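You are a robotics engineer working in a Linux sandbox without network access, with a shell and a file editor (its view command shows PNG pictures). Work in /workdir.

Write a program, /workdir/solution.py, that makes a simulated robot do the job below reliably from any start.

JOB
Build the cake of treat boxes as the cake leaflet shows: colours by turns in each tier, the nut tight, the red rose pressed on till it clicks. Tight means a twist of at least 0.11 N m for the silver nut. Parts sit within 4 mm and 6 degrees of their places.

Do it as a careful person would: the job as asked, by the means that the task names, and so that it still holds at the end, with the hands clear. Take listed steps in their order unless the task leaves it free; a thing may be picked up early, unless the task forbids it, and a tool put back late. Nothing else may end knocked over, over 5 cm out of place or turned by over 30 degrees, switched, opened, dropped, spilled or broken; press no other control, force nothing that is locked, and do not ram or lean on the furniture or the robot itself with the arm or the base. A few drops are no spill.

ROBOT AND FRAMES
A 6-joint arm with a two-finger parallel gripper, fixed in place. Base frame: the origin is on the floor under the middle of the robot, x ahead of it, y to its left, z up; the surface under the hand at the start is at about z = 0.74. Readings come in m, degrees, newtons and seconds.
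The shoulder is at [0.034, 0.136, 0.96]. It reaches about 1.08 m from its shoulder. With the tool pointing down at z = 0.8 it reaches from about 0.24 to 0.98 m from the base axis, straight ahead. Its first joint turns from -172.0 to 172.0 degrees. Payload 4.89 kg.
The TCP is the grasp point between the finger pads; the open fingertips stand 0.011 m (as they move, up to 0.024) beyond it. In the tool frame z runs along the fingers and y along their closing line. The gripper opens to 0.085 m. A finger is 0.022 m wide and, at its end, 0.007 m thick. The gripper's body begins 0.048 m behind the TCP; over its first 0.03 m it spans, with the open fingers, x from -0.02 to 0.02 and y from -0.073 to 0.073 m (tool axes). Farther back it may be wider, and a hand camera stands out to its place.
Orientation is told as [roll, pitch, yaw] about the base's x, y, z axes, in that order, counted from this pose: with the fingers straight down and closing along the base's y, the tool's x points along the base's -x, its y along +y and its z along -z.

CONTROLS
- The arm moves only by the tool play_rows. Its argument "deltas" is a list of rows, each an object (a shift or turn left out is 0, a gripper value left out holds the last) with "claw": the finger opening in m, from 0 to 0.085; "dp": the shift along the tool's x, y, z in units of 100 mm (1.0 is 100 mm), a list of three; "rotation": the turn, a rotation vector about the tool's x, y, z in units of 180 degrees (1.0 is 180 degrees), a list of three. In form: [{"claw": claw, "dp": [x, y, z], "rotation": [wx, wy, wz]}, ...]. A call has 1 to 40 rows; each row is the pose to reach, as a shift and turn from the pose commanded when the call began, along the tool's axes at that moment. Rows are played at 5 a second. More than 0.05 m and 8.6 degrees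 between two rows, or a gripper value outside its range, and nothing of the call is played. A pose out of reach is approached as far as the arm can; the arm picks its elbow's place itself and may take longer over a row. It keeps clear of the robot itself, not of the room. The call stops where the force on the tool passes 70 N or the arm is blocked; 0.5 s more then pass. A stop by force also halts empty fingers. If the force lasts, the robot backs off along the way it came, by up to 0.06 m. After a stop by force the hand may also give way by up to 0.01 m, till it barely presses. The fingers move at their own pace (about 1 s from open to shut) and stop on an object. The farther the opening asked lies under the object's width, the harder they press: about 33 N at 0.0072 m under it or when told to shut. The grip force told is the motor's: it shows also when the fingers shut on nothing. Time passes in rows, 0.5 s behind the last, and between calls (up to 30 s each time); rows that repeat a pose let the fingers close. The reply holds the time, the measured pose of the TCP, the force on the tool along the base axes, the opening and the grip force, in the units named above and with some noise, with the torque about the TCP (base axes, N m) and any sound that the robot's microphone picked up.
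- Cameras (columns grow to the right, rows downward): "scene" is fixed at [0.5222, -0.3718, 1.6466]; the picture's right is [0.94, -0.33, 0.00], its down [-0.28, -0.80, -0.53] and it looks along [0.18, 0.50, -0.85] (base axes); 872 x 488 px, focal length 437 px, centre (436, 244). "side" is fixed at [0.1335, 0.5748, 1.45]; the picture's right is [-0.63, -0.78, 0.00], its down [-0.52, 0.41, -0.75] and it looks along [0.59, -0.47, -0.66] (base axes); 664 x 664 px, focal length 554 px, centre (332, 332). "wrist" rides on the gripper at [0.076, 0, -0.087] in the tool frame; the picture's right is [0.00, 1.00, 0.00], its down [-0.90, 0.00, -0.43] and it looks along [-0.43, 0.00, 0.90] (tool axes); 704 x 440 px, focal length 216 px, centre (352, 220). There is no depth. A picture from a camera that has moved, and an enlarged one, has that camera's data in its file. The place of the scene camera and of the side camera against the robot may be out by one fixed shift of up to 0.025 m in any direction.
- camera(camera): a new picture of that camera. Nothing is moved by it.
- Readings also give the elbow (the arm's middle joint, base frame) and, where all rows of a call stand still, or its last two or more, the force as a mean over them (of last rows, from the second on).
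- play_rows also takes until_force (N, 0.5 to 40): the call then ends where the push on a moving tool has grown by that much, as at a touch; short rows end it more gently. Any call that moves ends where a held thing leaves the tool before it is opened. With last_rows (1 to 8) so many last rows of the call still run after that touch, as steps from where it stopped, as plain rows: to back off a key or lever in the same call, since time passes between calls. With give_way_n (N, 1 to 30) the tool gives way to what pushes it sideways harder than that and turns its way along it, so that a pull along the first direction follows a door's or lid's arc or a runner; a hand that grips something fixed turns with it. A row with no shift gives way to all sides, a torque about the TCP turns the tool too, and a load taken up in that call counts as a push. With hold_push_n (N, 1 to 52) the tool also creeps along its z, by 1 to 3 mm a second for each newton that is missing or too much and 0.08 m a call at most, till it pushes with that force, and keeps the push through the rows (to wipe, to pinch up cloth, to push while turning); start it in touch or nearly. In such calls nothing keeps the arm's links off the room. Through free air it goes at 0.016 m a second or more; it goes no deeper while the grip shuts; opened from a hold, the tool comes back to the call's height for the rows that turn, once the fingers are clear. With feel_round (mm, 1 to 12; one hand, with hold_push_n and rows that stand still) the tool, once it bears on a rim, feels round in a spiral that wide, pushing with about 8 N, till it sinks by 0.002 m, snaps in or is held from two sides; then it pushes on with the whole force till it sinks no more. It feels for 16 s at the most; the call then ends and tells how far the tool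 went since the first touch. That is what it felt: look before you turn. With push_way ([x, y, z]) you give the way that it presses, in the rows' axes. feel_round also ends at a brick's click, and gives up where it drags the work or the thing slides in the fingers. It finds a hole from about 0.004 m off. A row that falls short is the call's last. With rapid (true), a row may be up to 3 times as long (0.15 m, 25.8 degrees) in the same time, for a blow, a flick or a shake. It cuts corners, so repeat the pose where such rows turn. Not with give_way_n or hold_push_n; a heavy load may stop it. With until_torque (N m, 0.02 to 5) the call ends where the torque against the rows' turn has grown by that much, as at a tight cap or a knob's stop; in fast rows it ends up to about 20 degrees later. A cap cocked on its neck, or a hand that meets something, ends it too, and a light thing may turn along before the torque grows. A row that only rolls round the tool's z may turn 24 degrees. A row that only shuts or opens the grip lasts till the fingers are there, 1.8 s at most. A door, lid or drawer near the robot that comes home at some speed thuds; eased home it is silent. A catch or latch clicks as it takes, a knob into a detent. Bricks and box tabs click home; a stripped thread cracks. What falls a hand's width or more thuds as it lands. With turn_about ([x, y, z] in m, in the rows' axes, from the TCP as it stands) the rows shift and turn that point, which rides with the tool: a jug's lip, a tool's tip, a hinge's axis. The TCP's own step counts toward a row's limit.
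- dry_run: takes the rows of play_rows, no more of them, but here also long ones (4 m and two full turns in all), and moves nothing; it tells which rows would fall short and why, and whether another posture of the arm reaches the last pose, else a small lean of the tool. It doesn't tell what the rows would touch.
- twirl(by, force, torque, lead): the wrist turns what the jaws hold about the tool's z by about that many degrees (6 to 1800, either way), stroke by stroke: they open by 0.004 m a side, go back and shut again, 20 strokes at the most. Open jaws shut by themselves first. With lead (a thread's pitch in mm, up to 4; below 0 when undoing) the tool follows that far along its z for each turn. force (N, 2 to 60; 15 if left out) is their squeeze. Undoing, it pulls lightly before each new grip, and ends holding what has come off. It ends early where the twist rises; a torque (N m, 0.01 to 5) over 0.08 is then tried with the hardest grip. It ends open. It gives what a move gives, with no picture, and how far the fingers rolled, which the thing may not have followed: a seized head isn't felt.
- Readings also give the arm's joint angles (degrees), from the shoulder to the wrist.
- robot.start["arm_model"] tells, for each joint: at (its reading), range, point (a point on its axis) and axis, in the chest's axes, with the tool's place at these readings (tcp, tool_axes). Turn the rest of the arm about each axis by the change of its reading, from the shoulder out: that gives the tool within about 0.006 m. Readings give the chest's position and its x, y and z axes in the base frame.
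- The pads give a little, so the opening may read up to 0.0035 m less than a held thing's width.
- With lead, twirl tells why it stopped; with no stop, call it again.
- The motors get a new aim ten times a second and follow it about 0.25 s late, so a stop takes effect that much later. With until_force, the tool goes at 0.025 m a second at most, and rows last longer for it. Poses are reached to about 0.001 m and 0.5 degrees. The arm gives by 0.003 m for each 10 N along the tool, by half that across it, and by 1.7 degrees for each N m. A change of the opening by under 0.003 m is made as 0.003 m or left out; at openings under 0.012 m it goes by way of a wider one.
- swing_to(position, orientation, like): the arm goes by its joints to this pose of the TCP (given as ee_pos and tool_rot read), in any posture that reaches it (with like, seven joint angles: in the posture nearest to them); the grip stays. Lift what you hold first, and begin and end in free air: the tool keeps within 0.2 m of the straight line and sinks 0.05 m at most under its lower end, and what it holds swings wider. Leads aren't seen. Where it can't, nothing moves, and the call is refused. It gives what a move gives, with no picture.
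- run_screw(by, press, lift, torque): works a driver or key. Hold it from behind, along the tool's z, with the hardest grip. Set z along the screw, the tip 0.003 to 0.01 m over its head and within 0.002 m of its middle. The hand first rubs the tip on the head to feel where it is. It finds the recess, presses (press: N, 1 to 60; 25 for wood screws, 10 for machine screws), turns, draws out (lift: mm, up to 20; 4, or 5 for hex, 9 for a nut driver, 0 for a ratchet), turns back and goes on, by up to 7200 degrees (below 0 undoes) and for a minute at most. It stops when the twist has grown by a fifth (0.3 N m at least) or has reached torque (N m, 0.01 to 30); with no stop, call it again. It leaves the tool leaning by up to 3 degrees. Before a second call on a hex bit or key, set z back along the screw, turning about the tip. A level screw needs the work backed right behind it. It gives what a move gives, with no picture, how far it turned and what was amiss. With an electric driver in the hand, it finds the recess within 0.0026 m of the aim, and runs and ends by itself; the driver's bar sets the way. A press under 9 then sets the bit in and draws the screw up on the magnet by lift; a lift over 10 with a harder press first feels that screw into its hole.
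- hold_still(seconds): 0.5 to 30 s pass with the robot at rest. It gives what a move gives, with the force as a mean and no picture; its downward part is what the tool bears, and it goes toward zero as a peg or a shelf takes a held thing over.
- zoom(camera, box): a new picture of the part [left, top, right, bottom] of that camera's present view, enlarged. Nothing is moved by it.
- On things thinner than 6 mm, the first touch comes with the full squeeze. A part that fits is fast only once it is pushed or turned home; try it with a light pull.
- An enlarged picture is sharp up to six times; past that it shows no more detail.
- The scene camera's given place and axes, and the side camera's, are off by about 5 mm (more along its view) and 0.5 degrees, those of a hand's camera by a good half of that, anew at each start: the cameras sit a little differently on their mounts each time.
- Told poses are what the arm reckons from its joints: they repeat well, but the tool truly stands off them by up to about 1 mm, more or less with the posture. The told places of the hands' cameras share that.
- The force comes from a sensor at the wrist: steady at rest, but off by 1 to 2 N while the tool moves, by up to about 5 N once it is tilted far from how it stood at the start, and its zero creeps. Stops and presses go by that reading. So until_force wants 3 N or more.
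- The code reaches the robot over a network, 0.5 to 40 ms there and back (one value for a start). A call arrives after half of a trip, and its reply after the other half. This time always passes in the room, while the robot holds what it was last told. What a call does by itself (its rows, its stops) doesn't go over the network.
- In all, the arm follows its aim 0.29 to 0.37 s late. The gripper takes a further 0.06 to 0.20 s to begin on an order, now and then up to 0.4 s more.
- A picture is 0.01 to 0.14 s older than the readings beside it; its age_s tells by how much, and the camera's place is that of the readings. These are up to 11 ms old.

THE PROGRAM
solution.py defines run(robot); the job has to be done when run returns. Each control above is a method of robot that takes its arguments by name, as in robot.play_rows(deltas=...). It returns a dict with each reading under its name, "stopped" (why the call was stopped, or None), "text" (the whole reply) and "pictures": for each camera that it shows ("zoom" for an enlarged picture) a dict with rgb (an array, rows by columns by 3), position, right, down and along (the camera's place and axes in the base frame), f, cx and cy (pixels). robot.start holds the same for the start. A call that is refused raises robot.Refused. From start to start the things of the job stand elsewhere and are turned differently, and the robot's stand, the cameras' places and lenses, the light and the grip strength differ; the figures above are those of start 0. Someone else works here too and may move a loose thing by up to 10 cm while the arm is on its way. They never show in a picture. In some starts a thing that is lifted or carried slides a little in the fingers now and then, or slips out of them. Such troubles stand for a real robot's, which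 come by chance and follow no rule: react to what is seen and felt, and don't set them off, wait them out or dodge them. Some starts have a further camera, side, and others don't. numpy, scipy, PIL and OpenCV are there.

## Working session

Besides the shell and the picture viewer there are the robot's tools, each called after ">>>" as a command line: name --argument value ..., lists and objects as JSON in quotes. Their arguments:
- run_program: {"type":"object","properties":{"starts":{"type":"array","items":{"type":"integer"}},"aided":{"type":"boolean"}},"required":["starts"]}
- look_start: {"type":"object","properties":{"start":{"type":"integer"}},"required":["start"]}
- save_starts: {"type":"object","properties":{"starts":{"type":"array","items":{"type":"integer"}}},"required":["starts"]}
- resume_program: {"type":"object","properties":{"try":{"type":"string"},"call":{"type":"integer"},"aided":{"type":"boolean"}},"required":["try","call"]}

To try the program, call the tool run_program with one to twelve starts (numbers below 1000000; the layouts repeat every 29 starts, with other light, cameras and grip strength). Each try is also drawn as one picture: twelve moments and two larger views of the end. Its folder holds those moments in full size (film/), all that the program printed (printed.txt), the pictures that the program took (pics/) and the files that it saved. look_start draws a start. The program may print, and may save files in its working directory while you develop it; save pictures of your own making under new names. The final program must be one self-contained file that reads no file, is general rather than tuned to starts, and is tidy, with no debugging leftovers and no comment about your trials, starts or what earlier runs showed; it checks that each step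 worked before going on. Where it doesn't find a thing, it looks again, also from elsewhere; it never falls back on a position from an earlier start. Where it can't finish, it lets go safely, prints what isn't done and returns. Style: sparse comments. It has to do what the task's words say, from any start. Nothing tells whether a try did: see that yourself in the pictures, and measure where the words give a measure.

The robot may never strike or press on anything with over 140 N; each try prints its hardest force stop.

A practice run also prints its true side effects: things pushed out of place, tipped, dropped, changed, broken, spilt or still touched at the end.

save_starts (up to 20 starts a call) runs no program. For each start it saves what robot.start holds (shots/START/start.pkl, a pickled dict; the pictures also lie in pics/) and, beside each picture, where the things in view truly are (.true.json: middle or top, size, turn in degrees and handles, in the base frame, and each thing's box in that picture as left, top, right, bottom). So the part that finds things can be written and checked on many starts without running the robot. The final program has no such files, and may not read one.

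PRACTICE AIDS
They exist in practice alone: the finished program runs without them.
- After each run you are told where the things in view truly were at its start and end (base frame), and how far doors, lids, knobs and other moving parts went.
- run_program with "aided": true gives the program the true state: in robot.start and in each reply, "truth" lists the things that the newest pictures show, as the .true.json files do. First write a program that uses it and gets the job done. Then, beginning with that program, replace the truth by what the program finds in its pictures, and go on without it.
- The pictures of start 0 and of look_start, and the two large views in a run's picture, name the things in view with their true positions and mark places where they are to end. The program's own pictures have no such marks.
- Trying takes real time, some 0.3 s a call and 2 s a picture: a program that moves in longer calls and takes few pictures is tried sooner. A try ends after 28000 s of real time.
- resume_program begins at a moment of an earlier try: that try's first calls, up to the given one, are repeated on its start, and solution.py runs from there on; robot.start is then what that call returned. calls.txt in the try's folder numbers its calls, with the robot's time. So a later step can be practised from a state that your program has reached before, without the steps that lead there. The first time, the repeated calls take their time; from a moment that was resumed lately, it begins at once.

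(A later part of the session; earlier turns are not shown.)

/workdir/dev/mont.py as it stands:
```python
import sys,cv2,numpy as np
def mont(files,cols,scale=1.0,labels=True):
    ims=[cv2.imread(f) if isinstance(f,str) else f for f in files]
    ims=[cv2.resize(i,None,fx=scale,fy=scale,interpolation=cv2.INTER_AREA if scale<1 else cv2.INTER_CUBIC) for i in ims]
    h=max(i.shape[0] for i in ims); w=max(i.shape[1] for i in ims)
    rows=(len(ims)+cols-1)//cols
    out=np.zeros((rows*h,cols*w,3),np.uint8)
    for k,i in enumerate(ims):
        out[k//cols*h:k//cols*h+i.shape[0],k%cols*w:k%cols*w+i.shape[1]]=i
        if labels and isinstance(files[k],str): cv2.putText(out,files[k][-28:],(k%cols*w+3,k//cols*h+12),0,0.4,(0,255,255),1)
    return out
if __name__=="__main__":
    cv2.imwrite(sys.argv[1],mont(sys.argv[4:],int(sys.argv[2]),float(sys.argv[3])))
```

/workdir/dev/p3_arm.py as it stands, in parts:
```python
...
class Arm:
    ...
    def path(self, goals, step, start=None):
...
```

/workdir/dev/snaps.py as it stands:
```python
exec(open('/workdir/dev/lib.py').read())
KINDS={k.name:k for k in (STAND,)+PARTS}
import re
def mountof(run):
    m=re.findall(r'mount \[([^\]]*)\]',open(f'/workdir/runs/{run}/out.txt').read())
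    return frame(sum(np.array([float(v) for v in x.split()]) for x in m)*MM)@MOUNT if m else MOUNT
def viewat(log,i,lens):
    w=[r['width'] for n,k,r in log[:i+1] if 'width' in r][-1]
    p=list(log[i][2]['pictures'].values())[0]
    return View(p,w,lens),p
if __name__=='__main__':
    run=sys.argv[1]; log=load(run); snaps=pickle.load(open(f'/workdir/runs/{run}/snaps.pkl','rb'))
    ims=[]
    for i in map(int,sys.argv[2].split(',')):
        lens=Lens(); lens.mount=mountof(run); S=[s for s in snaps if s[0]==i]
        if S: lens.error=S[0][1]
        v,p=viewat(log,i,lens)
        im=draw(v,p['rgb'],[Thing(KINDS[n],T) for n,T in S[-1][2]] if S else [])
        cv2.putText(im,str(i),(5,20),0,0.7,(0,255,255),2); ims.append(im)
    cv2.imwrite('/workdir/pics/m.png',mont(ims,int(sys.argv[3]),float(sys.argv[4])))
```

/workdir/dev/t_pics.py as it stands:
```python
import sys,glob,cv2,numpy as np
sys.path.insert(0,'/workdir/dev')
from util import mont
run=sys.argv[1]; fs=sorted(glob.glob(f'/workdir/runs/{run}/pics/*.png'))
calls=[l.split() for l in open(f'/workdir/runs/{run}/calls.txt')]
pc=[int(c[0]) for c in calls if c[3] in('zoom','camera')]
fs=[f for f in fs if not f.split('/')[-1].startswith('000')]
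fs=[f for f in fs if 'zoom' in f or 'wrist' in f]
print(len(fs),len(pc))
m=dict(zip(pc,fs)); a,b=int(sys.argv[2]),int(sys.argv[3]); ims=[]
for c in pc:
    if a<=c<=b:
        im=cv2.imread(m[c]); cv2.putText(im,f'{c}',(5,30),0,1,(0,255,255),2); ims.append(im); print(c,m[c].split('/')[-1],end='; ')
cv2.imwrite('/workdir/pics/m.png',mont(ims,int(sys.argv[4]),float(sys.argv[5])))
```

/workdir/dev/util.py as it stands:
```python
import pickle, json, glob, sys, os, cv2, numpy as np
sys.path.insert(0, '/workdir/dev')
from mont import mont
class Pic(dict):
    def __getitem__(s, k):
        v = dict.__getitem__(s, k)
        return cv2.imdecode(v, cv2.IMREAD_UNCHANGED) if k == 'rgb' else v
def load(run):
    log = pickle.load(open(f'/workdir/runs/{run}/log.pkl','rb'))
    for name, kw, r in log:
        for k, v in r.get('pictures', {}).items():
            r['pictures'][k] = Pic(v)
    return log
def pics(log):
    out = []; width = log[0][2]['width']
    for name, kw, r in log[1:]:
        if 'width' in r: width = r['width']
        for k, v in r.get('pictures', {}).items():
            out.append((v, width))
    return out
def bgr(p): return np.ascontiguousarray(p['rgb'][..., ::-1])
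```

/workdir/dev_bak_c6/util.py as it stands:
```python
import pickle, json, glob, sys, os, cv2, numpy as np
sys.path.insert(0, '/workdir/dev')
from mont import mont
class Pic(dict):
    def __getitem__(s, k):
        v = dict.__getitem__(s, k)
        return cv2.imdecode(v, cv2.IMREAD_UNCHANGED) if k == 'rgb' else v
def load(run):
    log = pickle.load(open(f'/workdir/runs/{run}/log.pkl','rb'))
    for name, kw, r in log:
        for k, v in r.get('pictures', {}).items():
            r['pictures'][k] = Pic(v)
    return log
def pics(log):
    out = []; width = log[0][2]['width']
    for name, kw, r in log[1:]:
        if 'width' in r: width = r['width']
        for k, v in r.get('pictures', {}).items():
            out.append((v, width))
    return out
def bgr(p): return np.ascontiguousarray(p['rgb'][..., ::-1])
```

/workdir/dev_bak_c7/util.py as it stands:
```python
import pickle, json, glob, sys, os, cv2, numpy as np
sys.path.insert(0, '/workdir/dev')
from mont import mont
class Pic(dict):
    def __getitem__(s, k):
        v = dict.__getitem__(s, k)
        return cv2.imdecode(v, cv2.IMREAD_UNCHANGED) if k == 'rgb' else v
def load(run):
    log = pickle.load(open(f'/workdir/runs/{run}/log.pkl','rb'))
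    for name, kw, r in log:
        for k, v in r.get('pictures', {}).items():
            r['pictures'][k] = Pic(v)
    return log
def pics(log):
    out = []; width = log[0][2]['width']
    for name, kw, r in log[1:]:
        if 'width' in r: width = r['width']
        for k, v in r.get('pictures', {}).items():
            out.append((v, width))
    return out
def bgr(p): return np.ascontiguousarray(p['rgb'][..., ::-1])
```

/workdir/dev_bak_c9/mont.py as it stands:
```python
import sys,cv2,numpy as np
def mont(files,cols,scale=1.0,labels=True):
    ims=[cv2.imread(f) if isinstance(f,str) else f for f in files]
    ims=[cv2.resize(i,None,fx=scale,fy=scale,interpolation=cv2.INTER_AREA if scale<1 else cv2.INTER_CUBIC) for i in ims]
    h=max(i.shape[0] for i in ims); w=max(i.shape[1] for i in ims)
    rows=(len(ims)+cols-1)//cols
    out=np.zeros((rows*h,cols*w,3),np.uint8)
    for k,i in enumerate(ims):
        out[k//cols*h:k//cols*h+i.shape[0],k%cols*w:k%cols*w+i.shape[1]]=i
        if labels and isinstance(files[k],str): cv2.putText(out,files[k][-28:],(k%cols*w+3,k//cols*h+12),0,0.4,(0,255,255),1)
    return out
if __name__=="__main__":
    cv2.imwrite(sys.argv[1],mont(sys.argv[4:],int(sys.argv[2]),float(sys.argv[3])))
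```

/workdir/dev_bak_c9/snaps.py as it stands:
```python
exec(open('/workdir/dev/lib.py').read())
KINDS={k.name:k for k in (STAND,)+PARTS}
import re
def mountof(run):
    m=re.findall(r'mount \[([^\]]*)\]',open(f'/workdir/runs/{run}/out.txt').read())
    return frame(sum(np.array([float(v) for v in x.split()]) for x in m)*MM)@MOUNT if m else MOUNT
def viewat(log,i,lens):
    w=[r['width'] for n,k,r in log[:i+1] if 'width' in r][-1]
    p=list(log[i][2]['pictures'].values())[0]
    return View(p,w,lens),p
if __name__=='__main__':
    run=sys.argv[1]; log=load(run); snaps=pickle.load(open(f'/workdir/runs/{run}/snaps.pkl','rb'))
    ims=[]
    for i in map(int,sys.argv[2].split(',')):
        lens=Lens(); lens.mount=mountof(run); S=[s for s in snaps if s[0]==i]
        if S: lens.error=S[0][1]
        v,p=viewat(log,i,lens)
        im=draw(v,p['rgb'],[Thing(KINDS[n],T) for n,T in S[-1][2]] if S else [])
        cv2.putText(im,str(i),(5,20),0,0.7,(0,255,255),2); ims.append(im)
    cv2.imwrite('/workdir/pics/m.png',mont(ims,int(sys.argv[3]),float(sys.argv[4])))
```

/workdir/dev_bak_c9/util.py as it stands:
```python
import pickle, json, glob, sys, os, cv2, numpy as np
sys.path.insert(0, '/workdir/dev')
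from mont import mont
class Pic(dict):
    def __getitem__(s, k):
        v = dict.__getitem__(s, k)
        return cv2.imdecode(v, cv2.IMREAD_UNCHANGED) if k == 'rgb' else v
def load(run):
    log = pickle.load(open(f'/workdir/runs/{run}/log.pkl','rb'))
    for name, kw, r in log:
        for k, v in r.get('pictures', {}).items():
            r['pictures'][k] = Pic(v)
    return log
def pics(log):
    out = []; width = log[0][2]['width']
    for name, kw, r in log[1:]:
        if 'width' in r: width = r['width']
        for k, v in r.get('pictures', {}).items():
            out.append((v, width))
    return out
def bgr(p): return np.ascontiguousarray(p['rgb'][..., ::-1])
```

```bash
cd /workdir && cat dev/lastcake.py | head -30; ls runs/059_start85; ls runs/059_start85/pics | tail -5; tail -12 runs/059_start85/calls.txt; cat runs/059_start85/printed.txt | cut -c1-200
```

```text
exec(open('/workdir/dev/snaps.py').read().split("if __name__")[0])
ims=[]
for run in sys.argv[1:]:
    log=load(run)
    idx=[int(l[1:].split()[0]) for l in open(f'/workdir/runs/{run}/out.txt') if ' stand [' in l and 'DROP' not in l and 'Trying' not in l][-1]
    for i in (idx-2,idx):
        im=bgr(list(log[i][2]['pictures'].values())[0]); cv2.putText(im,f'{run} {i}',(5,25),0,0.9,(0,255,255),2); ims.append(im)
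cv2.imwrite('/workdir/pics/m.png',mont(ims,4,0.55))
calls.txt
film
film.png
pics
printed.txt
solution.py
481_zoom.png
483_zoom.json
483_zoom.png
484_zoom.json
484_zoom.png
433 1006.0 s zoom
434 1009.5 s play_rows
435 1009.5 s zoom
436 1009.6 s zoom
437 1010.8 s play_rows
438 1013.0 s play_rows
439 1013.9 s play_rows
440 1016.5 s play_rows
441 1020.4 s play_rows
442 1021.7 s play_rows
443 1023.1 s play_rows
444 1026.9 s play_rows
Trying again: the large blue box does not sit in its place.
The nut is tight at 0.17 N m.
The cake is built.
```

View /workdir/runs/059_start85/film.png

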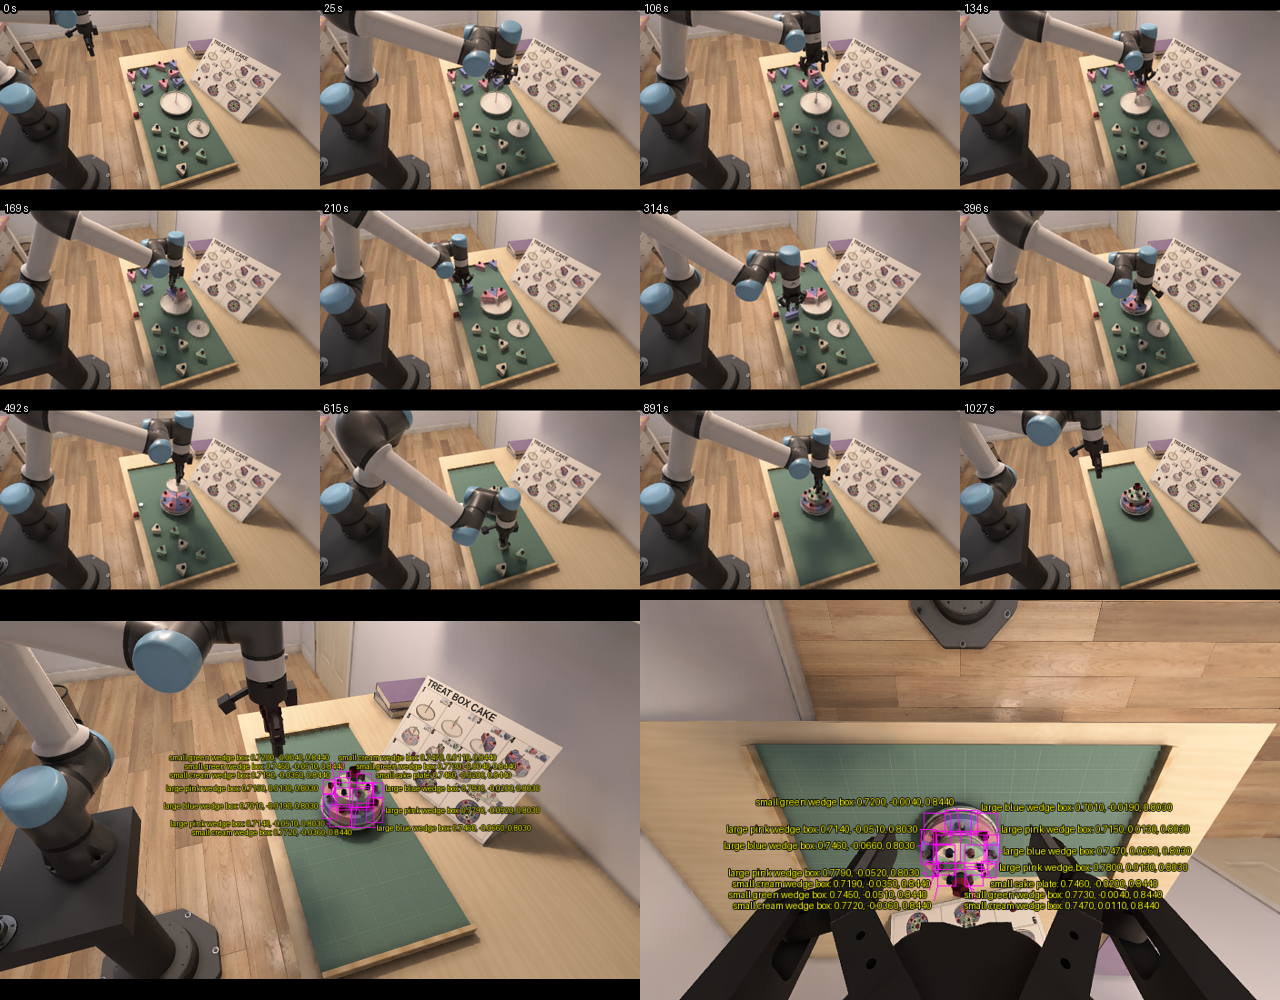

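```bash
cd /workdir && cat > dev/ends.py <<'E'
import sys,glob,cv2,numpy as np
sys.path.insert(0,'/workdir/dev')
from util import mont
ims=[]
for d in sorted(glob.glob(f'/workdir/runs/{sys.argv[1]}_*')):
    fs=sorted(glob.glob(d+'/film/*.png')); im=cv2.imread(fs[-1]); f=im.astype(float)
    pink=((f[...,2]>1.25*f[...,1])&(f[...,0]>0.95*f[...,1])&(f[...,2]>60)).astype(np.float32)
    blue=((f[...,0]>1.08*f[...,1])&(f[...,0]>0.95*f[...,2])&(f[...,2]>0.95*f[...,1])).astype(np.float32)
    dark=(f.max(2)<70).astype(np.float32); dark[:22]=0; dark[-22:]=0
    green=((f[...,1]>1.04*f[...,2])&(f[...,1]>1.02*f[...,0])).astype(np.float32)
    s=cv2.blur(pink,(51,51))*cv2.blur(green,(121,121))
    y,x=np.unravel_index(s.argmax(),s.shape); im=cv2.copyMakeBorder(im,70,70,70,70,0)
    c=cv2.resize(im[y+5:y+115,x+15:x+125],None,fx=2.8,fy=2.8,interpolation=cv2.INTER_CUBIC)
    cv2.putText(c,d.split('start')[-1],(5,22),0,0.8,(0,255,255),2); ims.append(c)
cv2.imwrite('/workdir/pics/e.png',mont(ims,5,1))
E
python3 dev/ends.py 059; sed -n 85,150p runs/059_start85/calls.txt | awk '{printf "%s:%s:%s ",$1,$2,substr($4,1,4)}'; ls runs/059_start85/pics/*.png | wc -l; ls runs/059_start85/pics/*.png | head -3
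```

```text
85:184.9:play 86:187.0:play 87:187.0:zoom 88:190.4:play 89:190.4:zoom 90:191.7:play 91:194.8:play 92:196.7:play 93:196.7:zoom 94:198.0:play 95:199.2:play 96:199.2:zoom 97:202.5:play 98:202.6:zoom 99:205.2:play 100:205.2:zoom 101:207.8:play 102:209.7:play 103:211.8:play 104:211.8:zoom 105:215.0:play 106:215.0:zoom 107:216.3:play 108:219.1:play 109:219.1:zoom 110:221.2:play 111:221.2:zoom 112:222.6:play 113:225.3:play 114:225.3:zoom 115:227.5:play 116:227.5:zoom 117:228.8:play 118:231.6:play 119:231.6:zoom 120:233.2:hold 121:240.3:play 122:240.3:zoom 123:243.5:play 124:245.4:play 125:246.6:play 126:247.9:play 127:249.0:play 128:250.2:play 129:253.5:play 130:253.5:zoom 131:260.1:play 132:260.1:zoom 133:264.5:play 134:264.5:zoom 135:267.6:play 136:267.7:zoom 137:270.4:play 138:270.4:zoom 139:273.5:play 140:273.5:zoom 141:276.6:play 142:276.6:zoom 143:279.3:play 144:279.3:zoom 145:313.8:play 146:313.8:zoom 147:316.5:play 148:316.5:zoom 149:319.2:play 150:321.1:play 151
runs/059_start85/pics/000_scene.png
runs/059_start85/pics/000_side.png
runs/059_start85/pics/000_wrist.png
```

View /workdir/pics/e.png

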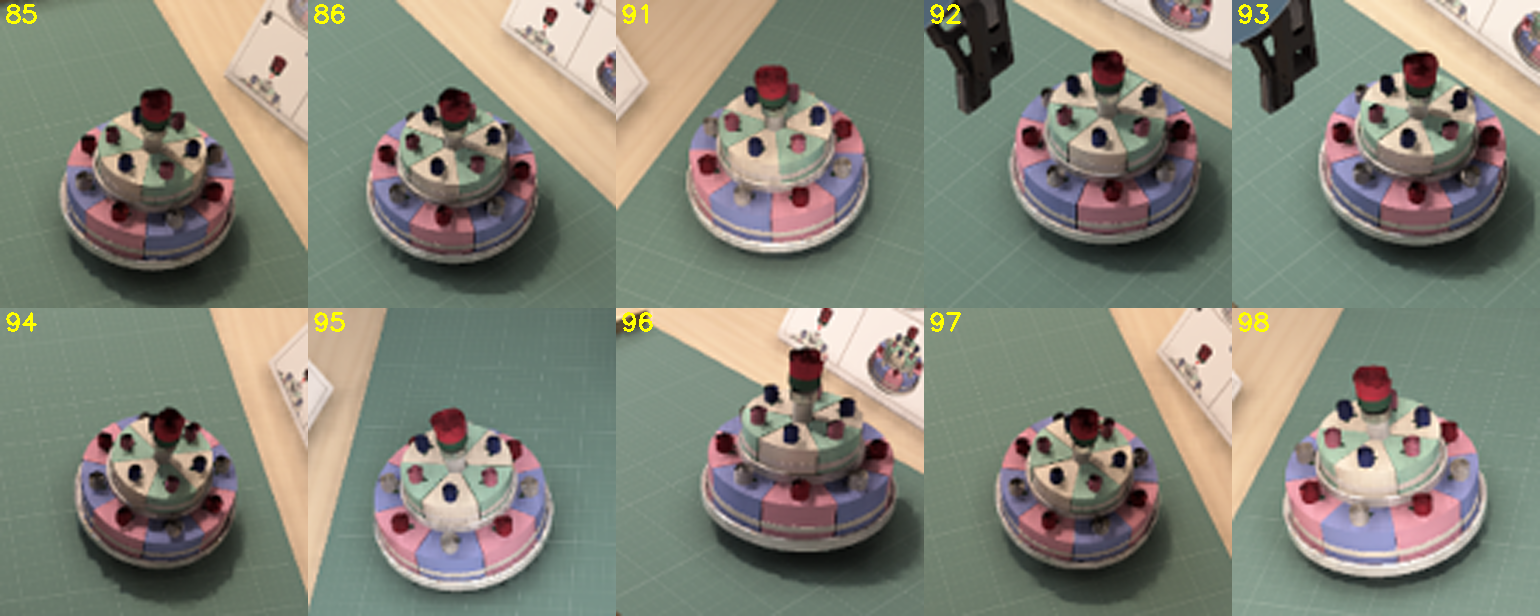

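```bash
cd /workdir && python3 dev/t_pics.py 059_start85 100 122 3 0.7
```

```text
148 148
100 121_zoom.png; 104 126_zoom.png; 106 128_zoom.png; 109 131_zoom.png; 111 134_zoom.png; 114 137_zoom.png; 116 139_zoom.png; 119 142_zoom.png; 122 146_zoom.png; 
```

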